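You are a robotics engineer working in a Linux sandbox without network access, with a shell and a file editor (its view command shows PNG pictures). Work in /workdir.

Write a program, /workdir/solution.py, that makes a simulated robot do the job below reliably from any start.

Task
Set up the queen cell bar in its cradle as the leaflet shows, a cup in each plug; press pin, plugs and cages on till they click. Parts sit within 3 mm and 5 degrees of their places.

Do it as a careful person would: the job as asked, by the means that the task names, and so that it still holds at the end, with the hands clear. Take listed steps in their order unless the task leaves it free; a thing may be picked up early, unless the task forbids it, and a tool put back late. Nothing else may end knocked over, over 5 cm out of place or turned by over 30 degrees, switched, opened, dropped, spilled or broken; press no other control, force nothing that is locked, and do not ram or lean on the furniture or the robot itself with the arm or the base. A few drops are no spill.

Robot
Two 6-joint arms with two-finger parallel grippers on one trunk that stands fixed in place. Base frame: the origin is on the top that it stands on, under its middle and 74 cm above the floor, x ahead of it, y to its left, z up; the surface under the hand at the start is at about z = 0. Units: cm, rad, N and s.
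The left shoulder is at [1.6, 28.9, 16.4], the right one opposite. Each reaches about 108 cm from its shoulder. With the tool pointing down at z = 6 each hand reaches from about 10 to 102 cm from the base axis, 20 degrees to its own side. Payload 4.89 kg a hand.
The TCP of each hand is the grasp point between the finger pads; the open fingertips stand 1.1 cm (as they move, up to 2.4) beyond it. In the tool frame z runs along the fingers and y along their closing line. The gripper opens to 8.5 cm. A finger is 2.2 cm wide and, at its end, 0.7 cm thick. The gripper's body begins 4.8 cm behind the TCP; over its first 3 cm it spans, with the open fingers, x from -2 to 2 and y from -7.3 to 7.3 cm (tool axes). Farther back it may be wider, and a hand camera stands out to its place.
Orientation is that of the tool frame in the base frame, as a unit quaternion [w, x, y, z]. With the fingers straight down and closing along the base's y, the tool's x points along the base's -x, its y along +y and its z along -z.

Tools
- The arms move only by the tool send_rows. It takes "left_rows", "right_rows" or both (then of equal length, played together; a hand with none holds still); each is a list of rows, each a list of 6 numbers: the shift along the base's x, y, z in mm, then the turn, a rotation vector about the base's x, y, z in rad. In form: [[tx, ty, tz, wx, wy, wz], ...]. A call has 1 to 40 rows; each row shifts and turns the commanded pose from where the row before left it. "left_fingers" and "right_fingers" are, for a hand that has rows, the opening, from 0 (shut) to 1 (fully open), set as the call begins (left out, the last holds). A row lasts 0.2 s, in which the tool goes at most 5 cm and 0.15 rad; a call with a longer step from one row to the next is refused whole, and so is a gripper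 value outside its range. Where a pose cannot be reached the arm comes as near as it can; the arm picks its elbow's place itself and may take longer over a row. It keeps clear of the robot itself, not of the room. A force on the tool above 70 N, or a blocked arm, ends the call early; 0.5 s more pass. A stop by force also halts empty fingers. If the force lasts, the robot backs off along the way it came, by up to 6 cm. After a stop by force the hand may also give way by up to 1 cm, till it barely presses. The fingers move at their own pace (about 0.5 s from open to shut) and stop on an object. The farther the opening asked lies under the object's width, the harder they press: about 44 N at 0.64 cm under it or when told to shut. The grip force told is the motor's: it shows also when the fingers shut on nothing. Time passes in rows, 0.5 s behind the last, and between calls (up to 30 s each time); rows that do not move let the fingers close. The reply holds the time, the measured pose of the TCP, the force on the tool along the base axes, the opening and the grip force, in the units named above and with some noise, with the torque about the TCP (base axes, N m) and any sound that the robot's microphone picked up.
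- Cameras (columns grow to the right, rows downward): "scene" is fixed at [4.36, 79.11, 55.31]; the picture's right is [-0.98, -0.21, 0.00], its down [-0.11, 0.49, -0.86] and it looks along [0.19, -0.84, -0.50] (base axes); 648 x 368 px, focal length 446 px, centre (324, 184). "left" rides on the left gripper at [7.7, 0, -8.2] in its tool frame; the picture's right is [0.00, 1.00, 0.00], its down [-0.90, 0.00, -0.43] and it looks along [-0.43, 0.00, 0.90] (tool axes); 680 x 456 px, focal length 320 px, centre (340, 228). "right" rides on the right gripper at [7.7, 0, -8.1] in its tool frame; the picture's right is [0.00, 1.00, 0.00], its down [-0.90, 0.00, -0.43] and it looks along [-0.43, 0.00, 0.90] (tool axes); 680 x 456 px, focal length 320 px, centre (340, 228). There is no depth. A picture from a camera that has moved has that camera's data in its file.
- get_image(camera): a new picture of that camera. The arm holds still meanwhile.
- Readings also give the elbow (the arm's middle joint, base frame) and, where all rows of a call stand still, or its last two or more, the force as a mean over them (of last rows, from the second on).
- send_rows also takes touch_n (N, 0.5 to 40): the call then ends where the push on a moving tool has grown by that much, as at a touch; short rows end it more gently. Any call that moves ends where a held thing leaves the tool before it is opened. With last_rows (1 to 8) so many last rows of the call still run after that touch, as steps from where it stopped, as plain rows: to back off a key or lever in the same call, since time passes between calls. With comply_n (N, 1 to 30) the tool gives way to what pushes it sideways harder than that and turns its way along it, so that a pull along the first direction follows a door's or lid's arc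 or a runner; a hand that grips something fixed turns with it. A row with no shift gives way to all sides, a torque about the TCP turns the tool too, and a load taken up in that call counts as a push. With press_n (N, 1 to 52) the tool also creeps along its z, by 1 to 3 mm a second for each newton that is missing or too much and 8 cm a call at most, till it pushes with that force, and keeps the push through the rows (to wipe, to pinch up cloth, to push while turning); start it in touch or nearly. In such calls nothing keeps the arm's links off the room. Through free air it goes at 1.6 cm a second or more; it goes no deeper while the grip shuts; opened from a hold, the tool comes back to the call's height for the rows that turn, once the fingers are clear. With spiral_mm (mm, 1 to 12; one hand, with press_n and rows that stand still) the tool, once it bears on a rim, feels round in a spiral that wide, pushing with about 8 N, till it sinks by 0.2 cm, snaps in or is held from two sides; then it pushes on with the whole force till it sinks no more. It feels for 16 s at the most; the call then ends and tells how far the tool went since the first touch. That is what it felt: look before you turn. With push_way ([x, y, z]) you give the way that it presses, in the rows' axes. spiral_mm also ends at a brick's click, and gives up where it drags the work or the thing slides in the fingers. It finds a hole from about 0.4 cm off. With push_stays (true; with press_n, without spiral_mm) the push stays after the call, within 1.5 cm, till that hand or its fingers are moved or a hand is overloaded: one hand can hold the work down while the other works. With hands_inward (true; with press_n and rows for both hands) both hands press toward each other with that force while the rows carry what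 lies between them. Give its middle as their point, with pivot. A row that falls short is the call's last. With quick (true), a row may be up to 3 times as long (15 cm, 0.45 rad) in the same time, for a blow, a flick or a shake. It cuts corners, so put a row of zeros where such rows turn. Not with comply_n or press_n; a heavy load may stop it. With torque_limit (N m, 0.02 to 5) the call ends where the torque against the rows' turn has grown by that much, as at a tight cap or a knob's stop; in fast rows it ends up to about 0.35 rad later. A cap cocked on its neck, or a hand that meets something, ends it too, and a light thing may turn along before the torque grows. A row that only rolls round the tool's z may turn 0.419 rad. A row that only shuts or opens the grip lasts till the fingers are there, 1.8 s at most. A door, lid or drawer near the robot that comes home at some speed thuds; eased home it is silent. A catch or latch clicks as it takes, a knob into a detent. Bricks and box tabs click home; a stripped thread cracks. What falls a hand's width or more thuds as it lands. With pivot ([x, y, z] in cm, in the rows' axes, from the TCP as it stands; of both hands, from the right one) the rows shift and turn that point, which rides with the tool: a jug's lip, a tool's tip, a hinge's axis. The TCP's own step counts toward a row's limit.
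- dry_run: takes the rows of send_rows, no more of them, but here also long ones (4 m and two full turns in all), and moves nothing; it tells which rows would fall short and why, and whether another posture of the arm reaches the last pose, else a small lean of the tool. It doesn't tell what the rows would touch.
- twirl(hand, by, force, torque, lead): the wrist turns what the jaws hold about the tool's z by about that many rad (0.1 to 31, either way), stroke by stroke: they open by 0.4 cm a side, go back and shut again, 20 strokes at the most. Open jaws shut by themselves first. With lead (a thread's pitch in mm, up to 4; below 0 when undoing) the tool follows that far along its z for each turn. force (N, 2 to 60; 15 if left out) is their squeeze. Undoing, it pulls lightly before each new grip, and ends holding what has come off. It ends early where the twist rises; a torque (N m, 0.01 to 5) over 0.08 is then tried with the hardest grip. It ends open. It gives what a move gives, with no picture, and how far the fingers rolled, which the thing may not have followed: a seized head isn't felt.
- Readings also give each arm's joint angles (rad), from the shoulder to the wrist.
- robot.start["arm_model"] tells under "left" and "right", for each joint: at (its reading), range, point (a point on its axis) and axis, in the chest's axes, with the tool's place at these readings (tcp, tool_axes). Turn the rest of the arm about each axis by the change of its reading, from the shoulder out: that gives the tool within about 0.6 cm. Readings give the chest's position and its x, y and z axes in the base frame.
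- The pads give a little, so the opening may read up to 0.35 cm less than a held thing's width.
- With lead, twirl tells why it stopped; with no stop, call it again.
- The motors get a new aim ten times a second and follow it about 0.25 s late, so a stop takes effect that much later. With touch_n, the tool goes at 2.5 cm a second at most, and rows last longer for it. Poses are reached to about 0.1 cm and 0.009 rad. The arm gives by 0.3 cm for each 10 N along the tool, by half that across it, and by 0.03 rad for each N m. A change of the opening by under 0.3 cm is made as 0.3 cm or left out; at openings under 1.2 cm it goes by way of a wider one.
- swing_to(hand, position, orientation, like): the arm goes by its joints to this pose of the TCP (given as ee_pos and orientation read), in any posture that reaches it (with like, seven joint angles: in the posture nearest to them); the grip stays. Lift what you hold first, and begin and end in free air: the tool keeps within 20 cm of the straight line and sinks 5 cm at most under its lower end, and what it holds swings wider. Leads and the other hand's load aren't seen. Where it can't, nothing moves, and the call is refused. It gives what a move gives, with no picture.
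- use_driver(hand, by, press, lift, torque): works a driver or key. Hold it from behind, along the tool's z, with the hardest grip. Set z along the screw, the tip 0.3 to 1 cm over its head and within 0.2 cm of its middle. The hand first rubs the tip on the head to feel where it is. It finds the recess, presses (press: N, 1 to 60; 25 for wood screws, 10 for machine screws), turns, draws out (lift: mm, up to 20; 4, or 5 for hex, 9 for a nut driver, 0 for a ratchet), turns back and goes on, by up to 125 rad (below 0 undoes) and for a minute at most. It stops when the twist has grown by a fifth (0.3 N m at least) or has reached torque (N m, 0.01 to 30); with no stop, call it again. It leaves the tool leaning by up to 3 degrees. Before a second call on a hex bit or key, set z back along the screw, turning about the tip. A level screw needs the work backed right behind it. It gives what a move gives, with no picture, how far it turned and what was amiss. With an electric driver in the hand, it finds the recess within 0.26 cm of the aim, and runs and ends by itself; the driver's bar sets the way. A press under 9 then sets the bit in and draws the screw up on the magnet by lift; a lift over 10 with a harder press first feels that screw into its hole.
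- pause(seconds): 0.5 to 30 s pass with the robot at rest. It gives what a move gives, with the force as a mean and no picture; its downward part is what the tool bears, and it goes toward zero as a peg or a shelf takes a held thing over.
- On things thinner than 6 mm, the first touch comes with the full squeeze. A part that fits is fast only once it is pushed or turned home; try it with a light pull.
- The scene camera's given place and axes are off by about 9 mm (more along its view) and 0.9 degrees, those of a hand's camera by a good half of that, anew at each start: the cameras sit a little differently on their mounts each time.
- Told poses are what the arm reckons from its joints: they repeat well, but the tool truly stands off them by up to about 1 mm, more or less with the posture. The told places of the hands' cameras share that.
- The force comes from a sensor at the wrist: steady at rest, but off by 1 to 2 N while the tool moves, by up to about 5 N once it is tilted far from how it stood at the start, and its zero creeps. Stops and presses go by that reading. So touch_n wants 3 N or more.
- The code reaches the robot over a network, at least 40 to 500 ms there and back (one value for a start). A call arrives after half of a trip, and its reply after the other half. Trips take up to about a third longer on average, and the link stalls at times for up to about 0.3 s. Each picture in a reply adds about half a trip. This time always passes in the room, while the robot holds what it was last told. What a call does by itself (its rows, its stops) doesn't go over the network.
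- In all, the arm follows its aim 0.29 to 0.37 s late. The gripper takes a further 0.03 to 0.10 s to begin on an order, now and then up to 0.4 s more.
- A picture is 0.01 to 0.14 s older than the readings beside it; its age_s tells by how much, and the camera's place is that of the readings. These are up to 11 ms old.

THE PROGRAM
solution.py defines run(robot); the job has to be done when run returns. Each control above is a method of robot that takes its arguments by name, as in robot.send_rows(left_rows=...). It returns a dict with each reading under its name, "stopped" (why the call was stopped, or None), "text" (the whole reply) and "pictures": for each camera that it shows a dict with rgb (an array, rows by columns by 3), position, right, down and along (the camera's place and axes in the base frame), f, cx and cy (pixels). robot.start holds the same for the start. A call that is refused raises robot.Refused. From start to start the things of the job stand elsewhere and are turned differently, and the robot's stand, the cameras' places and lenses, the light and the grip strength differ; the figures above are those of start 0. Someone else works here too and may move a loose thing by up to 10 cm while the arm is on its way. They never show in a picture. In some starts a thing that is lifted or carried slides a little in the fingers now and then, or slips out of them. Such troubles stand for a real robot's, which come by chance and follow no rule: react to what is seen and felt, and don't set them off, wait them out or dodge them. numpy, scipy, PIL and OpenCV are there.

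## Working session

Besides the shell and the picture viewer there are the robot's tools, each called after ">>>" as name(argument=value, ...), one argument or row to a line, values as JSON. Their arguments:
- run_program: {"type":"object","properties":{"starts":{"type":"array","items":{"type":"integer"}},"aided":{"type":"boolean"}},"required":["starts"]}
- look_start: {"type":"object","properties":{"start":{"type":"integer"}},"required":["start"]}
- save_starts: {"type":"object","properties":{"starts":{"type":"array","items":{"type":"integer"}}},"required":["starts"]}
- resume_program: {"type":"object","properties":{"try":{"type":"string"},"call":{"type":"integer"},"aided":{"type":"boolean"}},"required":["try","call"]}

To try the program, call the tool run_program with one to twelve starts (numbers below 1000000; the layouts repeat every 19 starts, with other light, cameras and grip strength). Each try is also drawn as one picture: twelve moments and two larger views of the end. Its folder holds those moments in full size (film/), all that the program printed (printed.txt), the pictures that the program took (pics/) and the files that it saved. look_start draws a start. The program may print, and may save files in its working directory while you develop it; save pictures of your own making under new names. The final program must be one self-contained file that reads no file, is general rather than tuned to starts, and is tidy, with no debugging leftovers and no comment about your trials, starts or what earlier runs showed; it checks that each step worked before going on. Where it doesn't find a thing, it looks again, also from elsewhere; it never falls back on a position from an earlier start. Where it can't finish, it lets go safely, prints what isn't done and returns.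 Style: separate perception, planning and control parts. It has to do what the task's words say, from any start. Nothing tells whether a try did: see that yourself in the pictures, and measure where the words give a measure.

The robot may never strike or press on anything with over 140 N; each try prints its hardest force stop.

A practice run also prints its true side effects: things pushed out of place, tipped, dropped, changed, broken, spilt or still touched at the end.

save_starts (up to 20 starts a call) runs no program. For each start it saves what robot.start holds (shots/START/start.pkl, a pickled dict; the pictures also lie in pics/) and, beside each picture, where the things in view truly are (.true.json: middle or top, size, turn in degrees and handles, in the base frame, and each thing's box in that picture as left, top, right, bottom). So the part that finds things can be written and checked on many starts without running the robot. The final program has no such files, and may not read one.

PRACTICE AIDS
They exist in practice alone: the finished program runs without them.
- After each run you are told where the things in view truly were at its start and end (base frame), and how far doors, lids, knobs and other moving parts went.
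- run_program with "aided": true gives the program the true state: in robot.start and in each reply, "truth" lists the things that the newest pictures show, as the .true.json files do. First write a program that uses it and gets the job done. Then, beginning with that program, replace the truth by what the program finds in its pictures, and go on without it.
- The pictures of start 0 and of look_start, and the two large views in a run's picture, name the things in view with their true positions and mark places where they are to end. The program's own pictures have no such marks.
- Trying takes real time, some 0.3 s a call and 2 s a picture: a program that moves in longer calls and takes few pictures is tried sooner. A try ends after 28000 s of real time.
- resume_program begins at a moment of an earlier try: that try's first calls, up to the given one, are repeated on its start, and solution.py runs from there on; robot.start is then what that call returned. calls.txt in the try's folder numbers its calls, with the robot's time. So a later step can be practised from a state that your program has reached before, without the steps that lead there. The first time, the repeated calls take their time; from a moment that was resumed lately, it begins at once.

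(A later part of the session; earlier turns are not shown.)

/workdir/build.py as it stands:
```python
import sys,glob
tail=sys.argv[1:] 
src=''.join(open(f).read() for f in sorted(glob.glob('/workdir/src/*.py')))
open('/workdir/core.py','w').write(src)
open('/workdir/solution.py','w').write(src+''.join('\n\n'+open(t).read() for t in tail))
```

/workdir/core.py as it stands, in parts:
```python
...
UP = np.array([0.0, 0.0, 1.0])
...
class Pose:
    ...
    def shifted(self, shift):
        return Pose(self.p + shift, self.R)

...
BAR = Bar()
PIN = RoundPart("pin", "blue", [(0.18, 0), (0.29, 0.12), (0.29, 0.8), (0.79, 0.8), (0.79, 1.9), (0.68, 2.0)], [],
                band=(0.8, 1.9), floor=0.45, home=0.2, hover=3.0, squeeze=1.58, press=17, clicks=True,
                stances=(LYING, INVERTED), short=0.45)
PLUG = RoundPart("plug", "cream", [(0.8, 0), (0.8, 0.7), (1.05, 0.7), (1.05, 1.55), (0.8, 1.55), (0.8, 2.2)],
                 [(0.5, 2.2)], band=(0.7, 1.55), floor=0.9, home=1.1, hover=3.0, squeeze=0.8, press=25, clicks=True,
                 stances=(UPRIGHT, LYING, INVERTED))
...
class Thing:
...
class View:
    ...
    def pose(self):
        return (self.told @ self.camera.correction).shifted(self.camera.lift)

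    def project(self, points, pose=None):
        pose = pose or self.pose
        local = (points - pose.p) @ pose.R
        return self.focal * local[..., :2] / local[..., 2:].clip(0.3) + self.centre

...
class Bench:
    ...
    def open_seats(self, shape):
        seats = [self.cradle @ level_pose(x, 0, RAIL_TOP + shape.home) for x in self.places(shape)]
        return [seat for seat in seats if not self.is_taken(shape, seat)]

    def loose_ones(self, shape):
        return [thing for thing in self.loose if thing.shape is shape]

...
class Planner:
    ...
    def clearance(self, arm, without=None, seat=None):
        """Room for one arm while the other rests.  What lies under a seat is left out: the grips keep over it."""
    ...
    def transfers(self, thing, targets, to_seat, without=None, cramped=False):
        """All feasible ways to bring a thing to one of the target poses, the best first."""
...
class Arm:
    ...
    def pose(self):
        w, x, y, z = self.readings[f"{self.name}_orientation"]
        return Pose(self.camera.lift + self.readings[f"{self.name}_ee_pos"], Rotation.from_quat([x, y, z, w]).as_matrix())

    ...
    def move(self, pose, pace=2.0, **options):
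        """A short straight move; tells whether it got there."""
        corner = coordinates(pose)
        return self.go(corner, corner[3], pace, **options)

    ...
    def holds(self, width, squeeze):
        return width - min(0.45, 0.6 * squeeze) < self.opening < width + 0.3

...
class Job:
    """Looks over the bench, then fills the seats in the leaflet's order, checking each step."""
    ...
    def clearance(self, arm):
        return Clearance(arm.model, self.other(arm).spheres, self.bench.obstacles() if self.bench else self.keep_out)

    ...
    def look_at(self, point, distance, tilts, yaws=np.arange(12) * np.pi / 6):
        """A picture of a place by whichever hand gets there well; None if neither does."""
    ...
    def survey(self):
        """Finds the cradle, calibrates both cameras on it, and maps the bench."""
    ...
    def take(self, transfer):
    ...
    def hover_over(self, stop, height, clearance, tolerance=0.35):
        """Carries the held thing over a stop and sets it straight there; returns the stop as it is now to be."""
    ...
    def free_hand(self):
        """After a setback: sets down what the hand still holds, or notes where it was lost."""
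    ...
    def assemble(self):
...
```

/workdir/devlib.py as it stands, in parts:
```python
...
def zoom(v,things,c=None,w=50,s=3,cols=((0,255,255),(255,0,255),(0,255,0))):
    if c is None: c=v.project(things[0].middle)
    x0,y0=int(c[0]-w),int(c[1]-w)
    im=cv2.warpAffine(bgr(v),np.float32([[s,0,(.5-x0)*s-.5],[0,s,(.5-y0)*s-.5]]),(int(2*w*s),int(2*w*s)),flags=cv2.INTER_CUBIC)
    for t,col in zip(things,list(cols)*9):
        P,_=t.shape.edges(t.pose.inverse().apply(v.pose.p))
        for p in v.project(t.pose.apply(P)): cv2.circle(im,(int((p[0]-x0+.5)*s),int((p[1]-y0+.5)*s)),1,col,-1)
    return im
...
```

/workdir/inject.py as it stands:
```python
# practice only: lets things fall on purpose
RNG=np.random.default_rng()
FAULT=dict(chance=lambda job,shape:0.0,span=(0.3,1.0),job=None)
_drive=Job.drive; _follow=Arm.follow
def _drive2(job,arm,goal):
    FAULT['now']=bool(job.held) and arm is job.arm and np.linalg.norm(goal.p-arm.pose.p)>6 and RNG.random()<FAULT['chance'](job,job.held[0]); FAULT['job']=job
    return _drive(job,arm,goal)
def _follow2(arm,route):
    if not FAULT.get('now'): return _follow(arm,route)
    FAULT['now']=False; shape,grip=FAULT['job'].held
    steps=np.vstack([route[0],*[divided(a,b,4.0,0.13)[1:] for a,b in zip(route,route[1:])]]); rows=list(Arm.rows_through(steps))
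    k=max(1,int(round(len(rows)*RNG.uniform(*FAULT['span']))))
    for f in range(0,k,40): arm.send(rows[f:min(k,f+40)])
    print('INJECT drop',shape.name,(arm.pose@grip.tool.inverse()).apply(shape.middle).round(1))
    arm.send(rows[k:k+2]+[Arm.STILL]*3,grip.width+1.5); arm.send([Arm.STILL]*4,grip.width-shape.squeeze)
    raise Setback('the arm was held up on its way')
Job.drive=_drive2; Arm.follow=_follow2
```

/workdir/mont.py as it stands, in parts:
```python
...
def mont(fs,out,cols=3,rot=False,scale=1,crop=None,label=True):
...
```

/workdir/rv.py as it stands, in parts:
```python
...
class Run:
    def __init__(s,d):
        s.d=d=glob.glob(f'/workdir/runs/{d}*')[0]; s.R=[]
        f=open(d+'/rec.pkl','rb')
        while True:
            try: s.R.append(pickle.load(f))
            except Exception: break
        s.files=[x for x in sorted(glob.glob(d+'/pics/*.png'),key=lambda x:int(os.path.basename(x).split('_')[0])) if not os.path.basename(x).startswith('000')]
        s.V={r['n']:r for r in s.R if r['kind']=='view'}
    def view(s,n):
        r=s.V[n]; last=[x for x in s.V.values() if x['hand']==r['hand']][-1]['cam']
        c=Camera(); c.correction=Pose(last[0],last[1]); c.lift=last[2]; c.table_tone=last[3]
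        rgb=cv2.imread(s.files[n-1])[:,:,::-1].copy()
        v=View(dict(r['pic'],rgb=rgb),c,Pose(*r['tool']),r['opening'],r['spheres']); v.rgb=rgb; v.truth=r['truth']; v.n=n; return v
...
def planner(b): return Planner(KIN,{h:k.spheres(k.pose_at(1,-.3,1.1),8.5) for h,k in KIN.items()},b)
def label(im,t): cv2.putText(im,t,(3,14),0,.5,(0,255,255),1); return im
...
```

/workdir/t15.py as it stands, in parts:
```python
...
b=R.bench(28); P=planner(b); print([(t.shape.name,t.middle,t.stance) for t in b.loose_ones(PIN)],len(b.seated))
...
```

>>> run_program(
  starts=[0,1,3,4,5,6,7,9,10,11,13,14],
  aided=true,
)

```text
start 0: the program ran to its end; ended at 197 s after 108 calls; force stops 0; side effects: none; picture: runs/022_start0/film.png
truly, at the start (base frame, cm): cell bar middle [21.9, -23.5, 0.9], turned 77.0 degrees; cell cup middle [48.3, 0.6, 0.9], turned -151.0 degrees; cell cup middle [47.1, 9.3, 0.9], turned 25.0 degrees; cell cup middle [20.2, 26.3, 0.9], turned -109.0 degrees; cell cup middle [29.5, 31.5, 0.9], turned 136.0 degrees; cup plug middle [17.1, 4.7, 1.1], turned 133.0 degrees; queen cage middle [51.1, -25.8, 1.5], turned -92.0 degrees; cup plug middle [29.3, 35.8, 1.1], turned -63.0 degrees; queen cage middle [32.6, -23.8, 1.5], turned -165.0 degrees; cup plug middle [15.9, 31.4, 1.1], turned 176.0 degrees; queen cage middle [58.0, -29.9, 1.5], turned -69.0 degrees; cup plug middle [43.4, 16.0, 1.1], turned -178.0 degrees; queen cage middle [27.4, -46.1, 1.5], turned -34.0 degrees; year pin middle [41.7, -35.8, 0.8], turned -63.0 degrees; leaflet middle [65.7, -0.8, 13.3], turned -85.0 degrees
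truly, at the end (base frame, cm): cell bar middle [31.8, -8.1, 0.9], turned 90.0 degrees; cell cup middle [48.3, 0.6, 0.9], turned -151.0 degrees; cell cup middle [47.1, 9.3, 0.9], turned 25.0 degrees; cell cup middle [20.2, 26.3, 0.9], turned -109.0 degrees; cell cup middle [29.5, 31.5, 0.9], turned 136.0 degrees; cup plug middle [17.1, 4.7, 1.1], turned 133.0 degrees; queen cage middle [51.1, -25.8, 1.5], turned -92.0 degrees; cup plug middle [29.3, 35.8, 1.1], turned -63.0 degrees; queen cage middle [35.3, -35.8, 1.5], turned -87.0 degrees; cup plug middle [15.9, 31.4, 1.1], turned 176.0 degrees; queen cage middle [58.0, -29.9, 1.5], turned -69.0 degrees; cup plug middle [43.4, 16.0, 1.1], turned -178.0 degrees; queen cage middle [27.4, -46.1, 1.5], turned -34.0 degrees; year pin middle [41.7, -35.8, 0.8], turned -63.0 degrees; leaflet middle [65.7, -0.8, 13.3], turned -85.0 degrees
INJECT drop bar [31.6 -8.8  5.6]

start 1: the program ran to its end; ended at 160 s after 102 calls; force stops 0; side effects: none; picture: runs/022_start1/film.png
truly, at the start (base frame, cm): cell bar middle [12.4, -19.2, 0.9], turned -163.0 degrees; cell cup middle [23.7, -0.8, 0.9], turned -51.0 degrees; cell cup middle [35.3, 13.5, 0.9], turned -173.0 degrees; cell cup middle [30.1, -22.3, 0.9], turned 59.0 degrees; cell cup middle [34.5, 21.2, 0.9], turned 53.0 degrees; cup plug middle [47.2, 19.4, 1.1], turned -22.0 degrees; queen cage middle [46.9, -44.6, 1.5], turned 159.0 degrees; cup plug middle [31.7, -13.8, 1.1], turned 36.0 degrees; queen cage middle [19.0, -30.2, 1.5], turned 70.0 degrees; cup plug middle [47.3, -2.1, 1.1], turned -142.0 degrees; queen cage middle [48.9, -57.2, 1.5], turned -11.0 degrees; cup plug middle [46.8, -28.5, 1.1], turned -84.0 degrees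; queen cage middle [33.6, -38.4, 1.5], turned -19.0 degrees; year pin middle [20.4, -44.1, 0.8], turned -69.0 degrees; leaflet middle [66.0, -15.2, 13.3], turned -86.0 degrees
truly, at the end (base frame, cm): cell bar middle [33.5, -19.1, 2.7], turned 101.0 degrees; cell cup middle [23.7, -0.8, 0.9], turned -51.0 degrees; cell cup middle [35.3, 13.5, 0.9], turned -173.0 degrees; cell cup middle [30.1, -22.3, 0.9], turned 59.0 degrees; cell cup middle [34.5, 21.2, 0.9], turned 53.0 degrees; cup plug middle [47.2, 19.4, 1.1], turned -22.0 degrees; queen cage middle [46.9, -44.6, 1.5], turned 159.0 degrees; cup plug middle [29.6, -13.6, 1.1], turned 99.0 degrees; queen cage middle [19.0, -30.2, 1.5], turned 70.0 degrees; cup plug middle [47.3, -2.1, 1.1], turned -142.0 degrees; queen cage middle [48.9, -57.2, 1.5], turned -11.0 degrees; cup plug middle [46.8, -28.5, 1.1], turned -84.0 degrees; queen cage middle [33.6, -38.4, 1.5], turned -19.0 degrees; year pin middle [20.4, -44.1, 0.8], turned -69.0 degrees; leaflet middle [66.0, -15.2, 13.3], turned -86.0 degrees
INJECT drop bar [ 34.1 -19.9   6.1]

start 3: the program ran to its end; ended at 153 s after 97 calls; force stops 0; side effects: none; picture: runs/022_start3/film.png
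truly, at the start (base frame, cm): cell bar middle [43.5, -24.4, 0.9], turned -90.0 degrees; cell cup middle [42.9, 27.3, 0.9], turned 112.0 degrees; queen cage middle [33.0, -30.6, 1.5], turned 57.0 degrees; cup plug middle [52.0, 37.5, 1.1], turned -162.0 degrees; queen cage middle [10.4, -10.6, 1.5], turned -150.0 degrees; queen cage middle [35.3, -48.1, 1.5], turned 115.0 degrees; cup plug middle [43.9, -3.6, 1.1], turned 8.0 degrees; queen cage middle [19.3, -25.8, 1.5], turned 83.0 degrees; leaflet middle [58.5, -8.9, 13.3], turned -87.0 degrees
truly, at the end (base frame, cm): cell bar middle [38.8, -8.3, 1.0], turned -85.0 degrees; cell cup middle [24.9, 21.4, 0.9], turned -162.0 degrees; cell cup middle [12.9, 11.0, 0.9], turned 135.0 degrees; cell cup middle [23.8, 1.9, 0.9], turned -137.0 degrees; cup plug middle [2.7, 12.4, 1.1], turned 78.0 degrees; queen cage middle [33.0, -30.6, 1.5], turned 57.0 degrees; queen cage middle [10.4, -10.6, 1.5], turned -150.0 degrees; cup plug middle [29.2, 25.5, 1.1], turned 119.0 degrees; queen cage middle [35.3, -48.1, 1.5], turned 115.0 degrees; cup plug middle [43.9, -3.6, 1.1], turned 8.0 degrees; queen cage middle [19.3, -25.8, 1.5], turned 83.0 degrees; year pin middle [25.8, -6.4, 0.8], turned 173.0 degrees; leaflet middle [58.5, -8.9, 13.3], turned -87.0 degrees
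INJECT drop bar [34.3 -8.2  6.1]

start 4: the program ran to its end; ended at 126 s after 93 calls; force stops 0; side effects: none; picture: runs/022_start4/film.png
truly, at the start (base frame, cm): cell bar middle [22.6, -12.1, 0.9], turned 62.0 degrees; cell cup middle [55.7, 19.1, 0.9], turned 100.0 degrees; cup plug middle [24.7, 5.6, 1.1], turned -41.0 degrees; queen cage middle [44.3, -16.1, 1.5], turned 60.0 degrees; cup plug middle [30.2, 9.2, 1.1], turned 129.0 degrees; queen cage middle [31.1, -44.3, 1.5], turned 159.0 degrees; cup plug middle [38.0, 25.7, 1.1], turned 116.0 degrees; queen cage middle [43.1, -28.8, 1.5], turned 12.0 degrees; cup plug middle [23.4, 15.5, 1.1], turned -111.0 degrees; queen cage middle [45.5, -38.7, 1.5], turned 172.0 degrees; year pin middle [24.9, -32.8, 0.8], turned -72.0 degrees; leaflet middle [63.9, -19.5, 13.3], turned -96.0 degrees; top bar middle [49.9, 50.5, 0.9], turned -90.0 degrees; top bar middle [44.6, 50.5, 0.9], turned -90.0 degrees; top bar middle [39.3, 50.5, 0.9], turned -90.0 degrees; bottom bar middle [34.0, 51.0, 0.5], turned -90.0 degrees
truly, at the end (base frame, cm): cell bar middle [30.1, -9.9, 0.9], turned 85.0 degrees; cell cup middle [16.6, 8.1, 0.9], turned -32.0 degrees; cup plug middle [24.7, 5.6, 1.1], turned -41.0 degrees; queen cage middle [44.3, -16.1, 1.5], turned 60.0 degrees; cup plug middle [30.2, 9.2, 1.1], turned 129.0 degrees; queen cage middle [31.1, -44.3, 1.5], turned 159.0 degrees; cup plug middle [38.0, 25.7, 1.1], turned 116.0 degrees; queen cage middle [43.1, -28.8, 1.5], turned 12.0 degrees; cup plug middle [23.4, 15.5, 1.1], turned -111.0 degrees; queen cage middle [45.5, -38.7, 1.5], turned 172.0 degrees; year pin middle [24.9, -32.8, 0.8], turned -72.0 degrees;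 leaflet middle [63.9, -19.5, 13.3], turned -96.0 degrees
INJECT drop bar [ 33.8 -10.6   6.5]

start 5: the program ran to its end; ended at 146 s after 97 calls; force stops 0; side effects: none; picture: runs/022_start5/film.png
truly, at the start (base frame, cm): cell bar middle [23.5, 5.4, 0.9], turned 79.0 degrees; cell cup middle [41.5, 5.1, 0.9], turned -69.0 degrees; cell cup middle [13.8, 21.1, 0.9], turned 59.0 degrees; cell cup middle [15.7, 27.4, 0.9], turned 10.0 degrees; cell cup middle [17.4, 16.1, 0.9], turned -94.0 degrees; cup plug middle [43.6, 31.0, 1.1], turned 52.0 degrees; queen cage middle [31.8, -34.2, 1.5], turned -110.0 degrees; cup plug middle [26.2, 31.0, 1.1], turned -150.0 degrees; queen cage middle [19.8, -17.3, 1.5], turned -5.0 degrees; cup plug middle [47.2, 22.5, 1.1], turned -116.0 degrees; queen cage middle [8.4, -6.7, 1.5], turned 84.0 degrees; cup plug middle [14.9, 3.6, 1.1], turned 111.0 degrees; queen cage middle [38.2, -25.1, 1.5], turned 18.0 degrees; year pin middle [18.1, -28.7, 0.8], turned 107.0 degrees; leaflet middle [57.6, -3.1, 13.3], turned -98.0 degrees
truly, at the end (base frame, cm): cell bar middle [30.0, -2.3, 3.4], turned 86.0 degrees; cell cup middle [41.5, 5.1, 0.9], turned -69.0 degrees; cell cup middle [13.8, 21.1, 0.9], turned 59.0 degrees; cell cup middle [15.7, 27.4, 0.9], turned 10.0 degrees; cell cup middle [17.4, 16.1, 0.9], turned -94.0 degrees; cup plug middle [43.6, 31.0, 1.1], turned 52.0 degrees; queen cage middle [31.8, -34.2, 1.5], turned -110.0 degrees; cup plug middle [26.2, 31.0, 1.1], turned -150.0 degrees; queen cage middle [19.8, -17.3, 1.5], turned -5.0 degrees; cup plug middle [47.2, 22.5, 1.1], turned -116.0 degrees; queen cage middle [8.4, -6.7, 1.5], turned 84.0 degrees; cup plug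 middle [14.9, 3.6, 1.1], turned 111.0 degrees; queen cage middle [38.2, -25.1, 1.5], turned 18.0 degrees; year pin middle [18.1, -28.7, 0.8], turned 107.0 degrees; leaflet middle [57.6, -3.1, 13.3], turned -98.0 degrees
INJECT drop bar [30.3 -2.4  6.5]

start 6: the program ran to its end; ended at 166 s after 107 calls; force stops 0; side effects: none; picture: runs/022_start6/film.png
truly, at the start (base frame, cm): cell bar middle [20.1, 0.2, 0.9], turned -98.0 degrees; cell cup middle [49.0, -3.6, 0.9], turned -100.0 degrees; cell cup middle [33.9, 45.2, 0.9], turned 152.0 degrees; cell cup middle [26.1, 20.4, 0.9], turned -174.0 degrees; cell cup middle [32.8, 40.6, 0.9], turned -162.0 degrees; cup plug middle [49.1, 24.9, 1.1], turned -51.0 degrees; queen cage middle [28.6, -11.0, 1.5], turned -110.0 degrees; cup plug middle [44.6, 26.0, 1.1], turned 12.0 degrees; queen cage middle [38.5, -23.5, 1.5], turned 51.0 degrees; cup plug middle [37.4, 22.5, 1.1], turned 95.0 degrees; queen cage middle [25.9, -43.5, 1.5], turned 161.0 degrees; cup plug middle [47.1, 12.3, 1.1], turned -55.0 degrees; queen cage middle [49.6, -20.2, 1.5], turned -94.0 degrees; year pin middle [42.6, -14.9, 0.8], turned -18.0 degrees; leaflet middle [64.7, 6.6, 13.3], turned -95.0 degrees
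truly, at the end (base frame, cm): cell bar middle [32.3, 0.3, 1.3], turned -92.0 degrees; cell cup middle [49.0, -3.6, 0.9], turned -100.0 degrees; cell cup middle [33.9, 45.2, 0.9], turned 152.0 degrees; cell cup middle [26.1, 20.4, 0.9], turned -174.0 degrees; cell cup middle [32.8, 40.6, 0.9], turned -162.0 degrees; cup plug middle [49.1, 24.9, 1.1], turned -51.0 degrees; queen cage middle [26.1, -10.4, 1.5], turned 165.0 degrees; cup plug middle [44.6, 26.0, 1.1], turned 12.0 degrees; queen cage middle [38.5, -23.5, 1.5], turned 51.0 degrees; cup plug middle [37.4, 22.5, 1.1], turned 95.0 degrees; queen cage middle [25.9, -43.5, 1.5], turned 161.0 degrees; cup plug middle [47.1, 12.3, 1.1], turned -55.0 degrees; queen cage middle [49.6, -20.2, 1.5], turned -94.0 degrees; year pin middle [42.6, -14.9, 0.8], turned -18.0 degrees; leaflet middle [64.7, 6.6, 13.3], turned -95.0 degrees
INJECT drop bar [34.   0.1  5.9]

start 7: the program ran to its end; ended at 168 s after 97 calls; force stops 0; side effects: none; picture: runs/022_start7/film.png
truly, at the start (base frame, cm): cell bar middle [22.2, 19.7, 0.9], turned -100.0 degrees; cell cup middle [54.0, -8.7, 0.9], turned -116.0 degrees; cell cup middle [46.1, 4.1, 0.9], turned 126.0 degrees; cell cup middle [48.1, -1.0, 0.9], turned 98.0 degrees; cup plug middle [34.9, 25.4, 1.1], turned 143.0 degrees; queen cage middle [21.0, -11.1, 1.5], turned 29.0 degrees; cup plug middle [30.6, 1.9, 1.1], turned 93.0 degrees; queen cage middle [51.7, -16.3, 1.5], turned 134.0 degrees; cup plug middle [45.3, 32.3, 1.1], turned 29.0 degrees; queen cage middle [44.3, -7.2, 1.5], turned 64.0 degrees; cup plug middle [30.1, -18.9, 1.1], turned 163.0 degrees; queen cage middle [36.9, -41.6, 1.5], turned 167.0 degrees;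 year pin middle [50.8, -38.1, 0.8], turned 92.0 degrees; leaflet middle [68.1, -12.6, 13.3], turned -89.0 degrees; top bar middle [49.9, 50.5, 0.9], turned -90.0 degrees; top bar middle [44.6, 50.5, 0.9], turned -90.0 degrees
truly, at the end (base frame, cm): cell bar middle [37.5, -10.0, 3.5], turned -90.0 degrees; cell cup middle [54.0, -8.7, 0.9], turned -116.0 degrees; cell cup middle [20.1, -4.9, 0.9], turned 9.0 degrees; cell cup middle [46.1, 4.1, 0.9], turned 126.0 degrees; cell cup middle [48.1, -1.0, 0.9], turned 98.0 degrees; cup plug middle [34.9, 25.4, 1.1], turned 143.0 degrees; queen cage middle [21.0, -11.1, 1.5], turned 29.0 degrees; cup plug middle [30.6, 1.9, 1.1], turned 93.0 degrees; queen cage middle [51.7, -16.3, 1.5], turned 134.0 degrees; cup plug middle [45.3, 32.3, 1.1], turned 29.0 degrees; queen cage middle [44.3, -7.2, 1.5], turned 64.0 degrees; cup plug middle [30.1, -18.9, 1.1], turned 163.0 degrees; queen cage middle [36.9, -41.6, 1.5], turned 167.0 degrees; year pin middle [50.8, -38.1, 0.8], turned 92.0 degrees; leaflet middle [68.1, -12.6, 13.3], turned -89.0 degrees
INJECT drop bar [ 37.4 -10.    6.5]

start 9: the program ran to its end; ended at 163 s after 97 calls; force stops 0; side effects: none; picture: runs/022_start9/film.png
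truly, at the start (base frame, cm): cell bar middle [13.9, -3.5, 0.9], turned -111.0 degrees; cell cup middle [46.0, 27.0, 0.9], turned -30.0 degrees; cell cup middle [50.5, -6.4, 0.9], turned 101.0 degrees; cup plug middle [27.1, 41.5, 1.1], turned 136.0 degrees; queen cage middle [50.3, -24.1, 1.5], turned 2.0 degrees; cup plug middle [53.0, 28.3, 1.1], turned -177.0 degrees; queen cage middle [20.1, -30.0, 1.5], turned 158.0 degrees; cup plug middle [35.8, 35.3, 1.1], turned 175.0 degrees; queen cage middle [46.0, 12.6, 1.5], turned 38.0 degrees; cup plug middle [32.1, 20.9, 1.1], turned -127.0 degrees; queen cage middle [41.5, -20.9, 1.5], turned -80.0 degrees; year pin middle [42.6, -13.8, 0.8], turned -151.0 degrees; leaflet middle [66.8, 8.9, 13.3], turned -90.0 degrees
truly, at the end (base frame, cm): cell bar middle [29.7, -1.2, 0.9], turned -97.0 degrees; cell cup middle [27.8, 10.0, 0.9], turned -69.0 degrees; cell cup middle [50.5, -6.4, 0.9], turned 101.0 degrees; cup plug middle [27.1, 41.5, 1.1], turned 136.0 degrees; queen cage middle [50.3, -24.1, 1.5], turned 2.0 degrees; queen cage middle [20.1, -30.0, 1.5], turned 158.0 degrees; cup plug middle [35.8, 35.3, 1.1], turned 175.0 degrees; queen cage middle [46.0, 12.6, 1.5], turned 38.0 degrees; cup plug middle [32.1, 20.9, 1.1], turned -127.0 degrees; queen cage middle [41.5, -20.9, 1.5], turned -80.0 degrees; year pin middle [42.6, -13.8, 0.8], turned -151.0 degrees; leaflet middle [66.8, 8.9, 13.3], turned -90.0 degrees
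INJECT drop bar [29.7 -1.2  5.6]

start 10: the program ran to its end; ended at 140 s after 97 calls; force stops 0; side effects: none; picture: runs/022_start10/film.png
truly, at the start (base frame, cm): cell bar middle [11.0, -20.7, 0.9], turned 132.0 degrees; cell cup middle [40.1, 9.4, 0.9], turned 72.0 degrees; cell cup middle [43.1, 4.5, 0.9], turned 1.0 degrees; cup plug middle [17.6, 8.4, 1.1], turned -81.0 degrees; queen cage middle [42.2, -16.4, 1.5], turned 139.0 degrees; cup plug middle [43.7, 26.9, 1.1], turned -74.0 degrees; queen cage middle [22.6, -40.1, 1.5], turned 10.0 degrees; cup plug middle [24.3, 35.0, 1.1], turned -89.0 degrees; queen cage middle [31.2, -24.8, 1.5], turned -104.0 degrees; cup plug middle [21.7, -5.3, 1.1], turned 76.0 degrees; queen cage middle [39.9, -2.1, 1.5], turned 43.0 degrees; year pin middle [26.3, -14.6, 0.8], turned 155.0 degrees; leaflet middle [60.2, -10.9, 13.3], turned -93.0 degrees; top bar middle [44.9, 55.5, 0.9], turned -90.0 degrees
truly, at the end (base frame, cm): cell bar middle [26.6, -9.4, 2.0], turned 102.0 degrees; cell cup middle [40.1, 9.4, 0.9], turned 72.0 degrees; cell cup middle [22.9, 19.1, 0.9], turned -161.0 degrees; cell cup middle [43.1, 4.5, 0.9], turned 1.0 degrees; cup plug middle [17.6, 8.4, 1.1], turned -81.0 degrees; queen cage middle [42.2, -16.4, 1.5], turned 139.0 degrees; cup plug middle [43.7, 26.9, 1.1], turned -74.0 degrees; queen cage middle [23.7, -48.7, 1.5], turned 100.0 degrees; cup plug middle [24.3, 35.0, 1.1], turned -89.0 degrees; queen cage middle [28.4, -39.4, 1.4], turned 62.0 degrees; cup plug middle [21.7, -5.3, 1.1], turned 76.0 degrees; queen cage middle [39.9, -2.1, 1.5], turned 43.0 degrees; year pin middle [26.3, -14.6, 0.8], turned 155.0 degrees; leaflet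 middle [60.2, -10.9, 13.3], turned -93.0 degrees
INJECT drop bar [26.4 -9.5  5.7]

start 11: the program ran to its end; ended at 165 s after 101 calls; force stops 0; side effects: none; picture: runs/022_start11/film.png
truly, at the start (base frame, cm): cell bar middle [51.9, 5.7, 0.9], turned 92.0 degrees; cell cup middle [21.0, 40.4, 0.9], turned 146.0 degrees; cell cup middle [52.5, 24.3, 0.9], turned 20.0 degrees; cell cup middle [44.9, 31.9, 0.9], turned -9.0 degrees; cell cup middle [34.7, 42.2, 0.9], turned 141.0 degrees; cup plug middle [20.8, 29.0, 1.1], turned 68.0 degrees; queen cage middle [41.1, -23.1, 1.5], turned 11.0 degrees; cup plug middle [9.7, 25.5, 1.1], turned 142.0 degrees; queen cage middle [52.9, -34.9, 1.5], turned 20.0 degrees; cup plug middle [44.0, -5.4, 1.1], turned -31.0 degrees; queen cage middle [29.5, -4.2, 1.5], turned -112.0 degrees; cup plug middle [32.6, 13.5, 1.1], turned -96.0 degrees; queen cage middle [49.1, -26.5, 1.5], turned -106.0 degrees; year pin middle [42.6, -36.4, 0.8], turned -19.0 degrees; leaflet middle [66.8, 0.2, 13.3], turned -93.0 degrees
truly, at the end (base frame, cm): cell bar middle [47.0, 2.8, 1.3], turned 95.0 degrees; cell cup middle [21.0, 40.4, 0.9], turned 146.0 degrees; cell cup middle [34.7, 42.2, 0.9], turned 141.0 degrees; cup plug middle [20.8, 29.0, 1.1], turned 68.0 degrees; queen cage middle [41.1, -23.1, 1.5], turned 11.0 degrees; cup plug middle [9.7, 25.5, 1.1], turned 142.0 degrees; queen cage middle [52.9, -34.9, 1.5], turned 20.0 degrees; cup plug middle [44.7, -6.7, 1.1], turned 95.0 degrees; queen cage middle [29.5, -4.2, 1.5], turned -112.0 degrees; cup plug middle [32.6, 13.5, 1.1], turned -96.0 degrees; queen cage middle [49.1, -26.5, 1.5], turned -106.0 degrees; year pin middle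 [42.6, -36.4, 0.8], turned -19.0 degrees; leaflet middle [66.8, 0.2, 13.3], turned -93.0 degrees
INJECT drop bar [44.7  2.9  5.2]

start 13: the program ran to its end; ended at 166 s after 94 calls; force stops 0; side effects: none; picture: runs/022_start13/film.png
truly, at the start (base frame, cm): cell bar middle [12.6, -24.2, 0.9], turned -148.0 degrees; cup plug middle [24.5, 19.7, 1.1], turned 65.0 degrees; queen cage middle [42.6, -49.2, 1.5], turned -167.0 degrees; cup plug middle [62.9, 18.4, 1.1], turned 103.0 degrees; queen cage middle [35.6, -35.2, 1.5], turned 161.0 degrees; cup plug middle [46.8, 19.5, 1.1], turned 45.0 degrees; queen cage middle [39.6, -41.0, 1.5], turned -177.0 degrees; cup plug middle [18.4, 0.5, 1.1], turned 151.0 degrees; queen cage middle [53.6, -54.0, 1.5], turned -3.0 degrees; year pin middle [44.7, -21.7, 0.8], turned -85.0 degrees; leaflet middle [58.6, -15.8, 13.3], turned -88.0 degrees
truly, at the end (base frame, cm): cell bar middle [28.2, -15.3, 1.4], turned -109.0 degrees; cell cup middle [12.1, -4.5, 0.9], turned 71.0 degrees; cell cup middle [23.9, -2.5, 0.9], turned -74.0 degrees; cell cup middle [18.0, 16.3, 0.9], turned 8.0 degrees; cup plug middle [24.5, 19.7, 1.1], turned 65.0 degrees; queen cage middle [42.6, -49.2, 1.5], turned -167.0 degrees; queen cage middle [35.6, -35.2, 1.5], turned 161.0 degrees; cup plug middle [46.8, 19.5, 1.1], turned 45.0 degrees; queen cage middle [39.6, -41.0, 1.5], turned -177.0 degrees; cup plug middle [18.4, 0.5, 1.1], turned 151.0 degrees; queen cage middle [53.6, -54.0, 1.5], turned -3.0 degrees; year pin middle [44.7, -21.7, 0.8], turned -85.0 degrees; leaflet middle [58.6, -15.8, 13.3], turned -88.0 degrees
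INJECT drop bar [ 28.2 -15.3   5.5]

start 14: the program ran to its end; ended at 159 s after 96 calls; force stops 0; side effects: none; picture: runs/022_start14/film.png
truly, at the start (base frame, cm): cell bar middle [18.7, -0.7, 0.9], turned -119.0 degrees; cell cup middle [18.1, 22.1, 0.9], turned -82.0 degrees; cell cup middle [42.0, 14.9, 0.9], turned 114.0 degrees; cup plug middle [45.4, 39.0, 1.1], turned 158.0 degrees; queen cage middle [41.5, -21.7, 1.5], turned 102.0 degrees; cup plug middle [32.6, 21.4, 1.1], turned -91.0 degrees; cup plug middle [27.1, 24.6, 1.1], turned -15.0 degrees; queen cage middle [46.2, -10.2, 1.5], turned -134.0 degrees; cup plug middle [10.3, 27.5, 1.1], turned 170.0 degrees; queen cage middle [42.5, -34.7, 1.5], turned -177.0 degrees; year pin middle [24.9, -22.6, 0.8], turned 170.0 degrees; leaflet middle [62.5, -9.4, 13.3], turned -91.0 degrees
truly, at the end (base frame, cm): cell bar middle [32.6, -5.0, 3.7], turned -90.0 degrees; cell cup middle [43.0, 8.6, 0.9], turned -72.0 degrees; cell cup middle [18.1, 22.1, 0.9], turned -82.0 degrees; cell cup middle [40.1, -12.6, 0.9], turned 21.0 degrees; queen cage middle [41.5, -21.7, 1.5], turned 102.0 degrees; cup plug middle [32.6, 21.4, 1.1], turned -91.0 degrees; queen cage middle [27.0, -47.5, 1.5], turned -106.0 degrees; cup plug middle [27.1, 24.6, 1.1], turned -15.0 degrees; queen cage middle [46.2, -10.2, 1.5], turned -134.0 degrees; cup plug middle [10.3, 27.5, 1.1], turned 170.0 degrees; queen cage middle [42.5, -34.7, 1.5], turned -177.0 degrees; year pin middle [24.9, -22.6, 0.8], turned 170.0 degrees; leaflet middle [62.5, -9.4, 13.3], turned -91.0 degrees
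INJECT drop bar [32.5 -5.   6.4]
```

```bash
cd /workdir && cat > t16.py <<'E'
from rv import *
ims=[]
for s in (0,1,3,4,5,6,10,11,13,14):
    R=Run(f'022_start{s}/'[:-1]+'') if 0 else Run.__new__(Run); Run.__init__(R,f'022_start{s}/') if 0 else None
    import rv
    g=glob.glob; glob.glob=lambda p,g=g:g(p.rstrip('*')) if p.endswith('*') else g(p); R=Run(f'022_start{s}'); glob.glob=g
    n=max(R.V)-4+1; v=R.view(n); T=[x for x in v.truth if x['name']=='cell bar'][0]; print(s,{k:T[k] for k in T if k not in('name','box')})
    c=v.project(np.array(T['centre'])); im=zoom(v,[],c,w=230,s=1.3)[170:430]; ims.append(label(im,str(s)))
mont(ims,'v/m.jpg',3)
E
python t16.py; sed -i "s#glob.glob(f'/workdir/runs/{d}\*')\[0\]#'/workdir/runs/'+d#" rv.py
```

```text
0 {'centre': [31.8, -8.1, 0.9], 'size': [29.0, 2.5, 1.8], 'yaw': 90.0, 'tilt': 0, 'foot_top_z': [0.0, 1.8]}
1 {'centre': [33.5, -19.1, 2.7], 'size': [29.0, 2.5, 1.8], 'yaw': 101.0, 'tilt': 7, 'foot_top_z': [0.0, 5.4]}
3 {'centre': [38.8, -8.3, 1.0], 'size': [29.0, 2.5, 1.8], 'yaw': -85.0, 'tilt': 179, 'foot_top_z': [0.0, 2.0]}
4 {'centre': [30.1, -9.9, 0.9], 'size': [29.0, 2.5, 1.8], 'yaw': 85.0, 'tilt': 0, 'foot_top_z': [0.0, 1.8]}
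5 {'centre': [30.0, -2.3, 3.4], 'size': [29.0, 2.5, 1.8], 'yaw': 86.0, 'tilt': 6, 'foot_top_z': [1.0, 5.7]}
6 {'centre': [32.3, 0.3, 1.3], 'size': [29.0, 2.5, 1.8], 'yaw': -92.0, 'tilt': 90, 'foot_top_z': [0.0, 2.5]}
10 {'centre': [26.6, -9.4, 2.0], 'size': [29.0, 2.5, 1.8], 'yaw': 102.0, 'tilt': 25, 'foot_top_z': [0.0, 4.1]}
11 {'centre': [47.0, 2.8, 1.3], 'size': [29.0, 2.5, 1.8], 'yaw': 95.0, 'tilt': 90, 'foot_top_z': [0.0, 2.5]}
13 {'centre': [28.2, -15.3, 1.4], 'size': [29.0, 2.5, 1.8], 'yaw': -109.0, 'tilt': 5, 'foot_top_z': [0.0, 2.8]}
14 {'centre': [32.6, -5.0, 3.7], 'size': [29.0, 2.5, 1.8], 'yaw': -90.0, 'tilt': 11, 'foot_top_z': [2.6, 4.9]}
```

View /workdir/v/m.jpg

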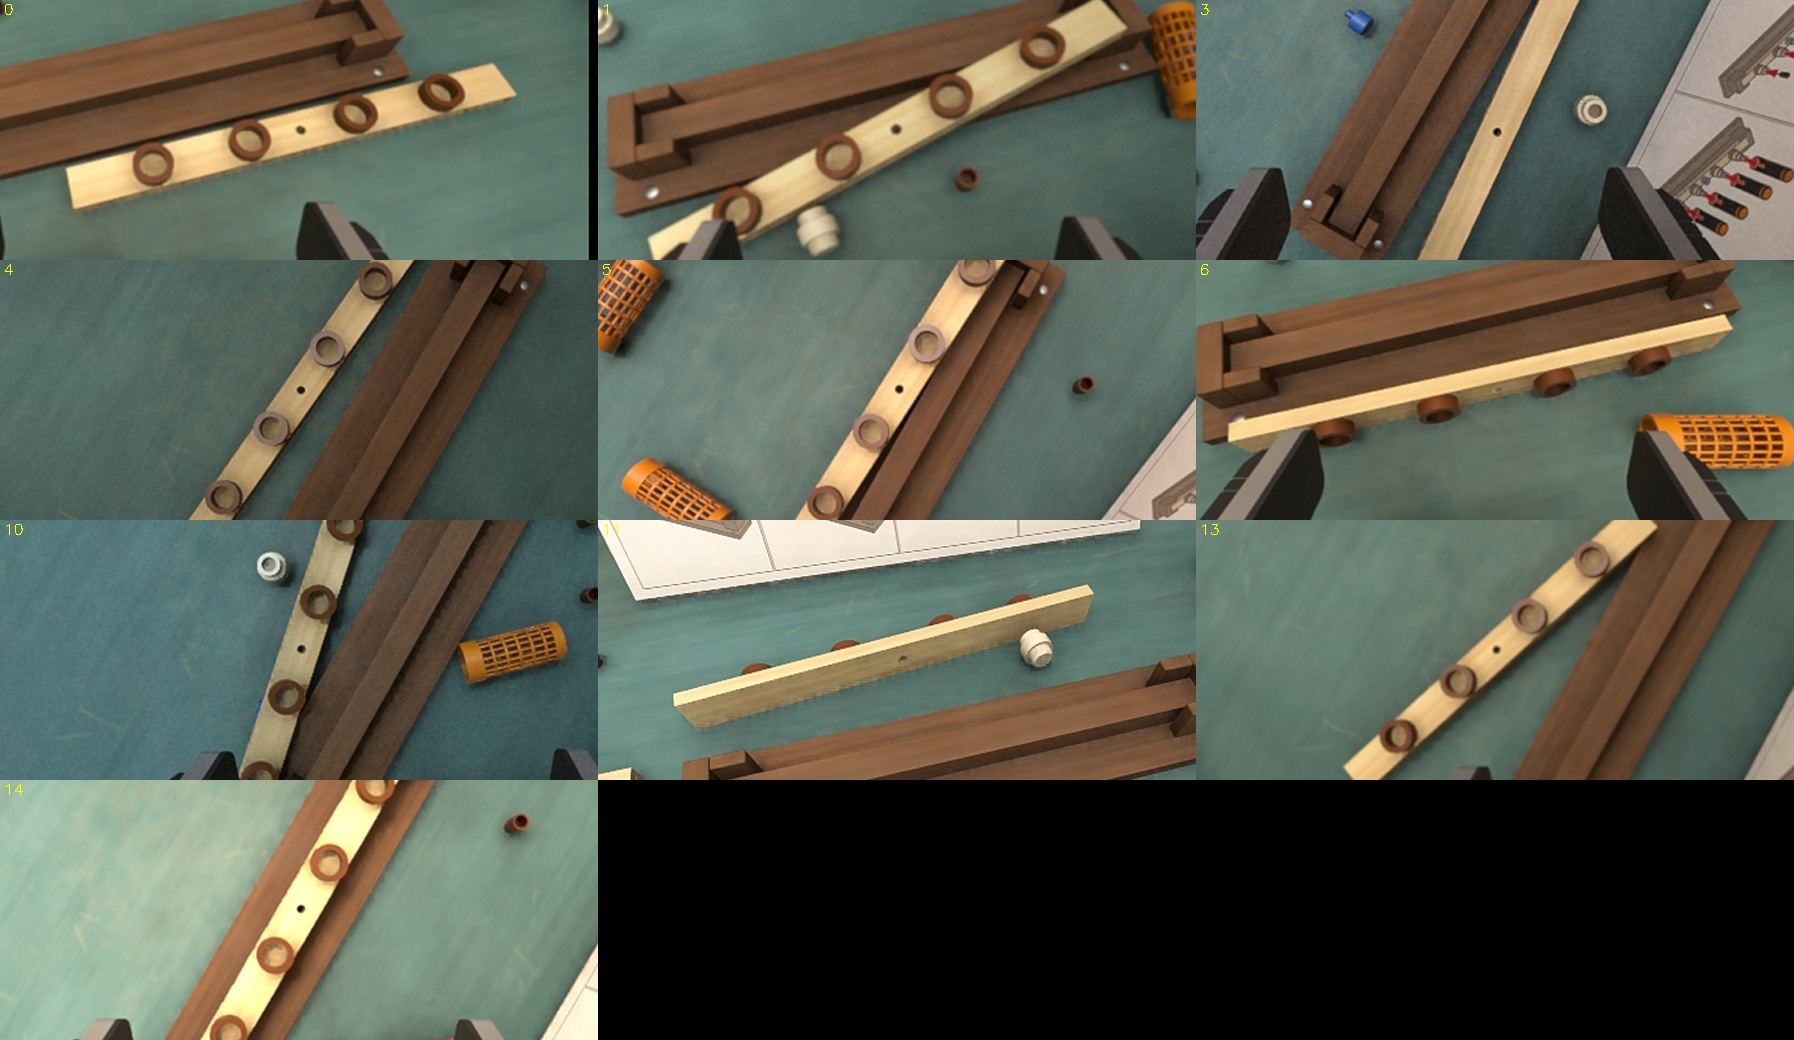

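```bash
cd /workdir && cat > exp_parts.py <<'E'
def run(robot):
    job=Job(robot); job.survey(); b=job.bench; c=b.cradle
    first=[BAR] if robot.start['left_ee_pos'][0]*100%2<1 else [BAR,PIN,PLUG]
    job.STEPS=first; job.assemble()
    FAULT.update(chance=lambda j,s:1.0,span=(0.8,1.0))
    for shape in [s for s in Job.STEPS if s not in first]:
        for seat in b.open_seats(shape):
            ways=[w for t in b.loose_ones(shape) for w in job.planner.transfers(t,[seat],True)]
            if not ways: continue
            w=max(ways,key=lambda w:w.merit)
            try:
                job.take(w); job.arm.move(job.arm.pose.shifted(3*UP)); job.hover_over(w.place,shape.hover,job.planner.clearance(job.arm.name,seat=Thing(shape,seat)))
            except Setback: pass
            if job.held and job.arm.holds(job.held[1].width,shape.squeeze): job.free_hand(); continue
            job.free_hand()
            for d,tilts,yaws in ((24,(0.445,),None),(22,(0.95,0.9,-0.1),(1.57,1.3,1.8)),(22,(0.95,0.9,-0.1),(-1.57,-1.3,-1.8))):
                job.look_at(seat.p*(1,1,0),d,tilts,*([c.yaw+np.array(yaws)] if yaws else []))
E
python build.py inject.py exp_parts.py rec.py
```

```text
(no output)
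```

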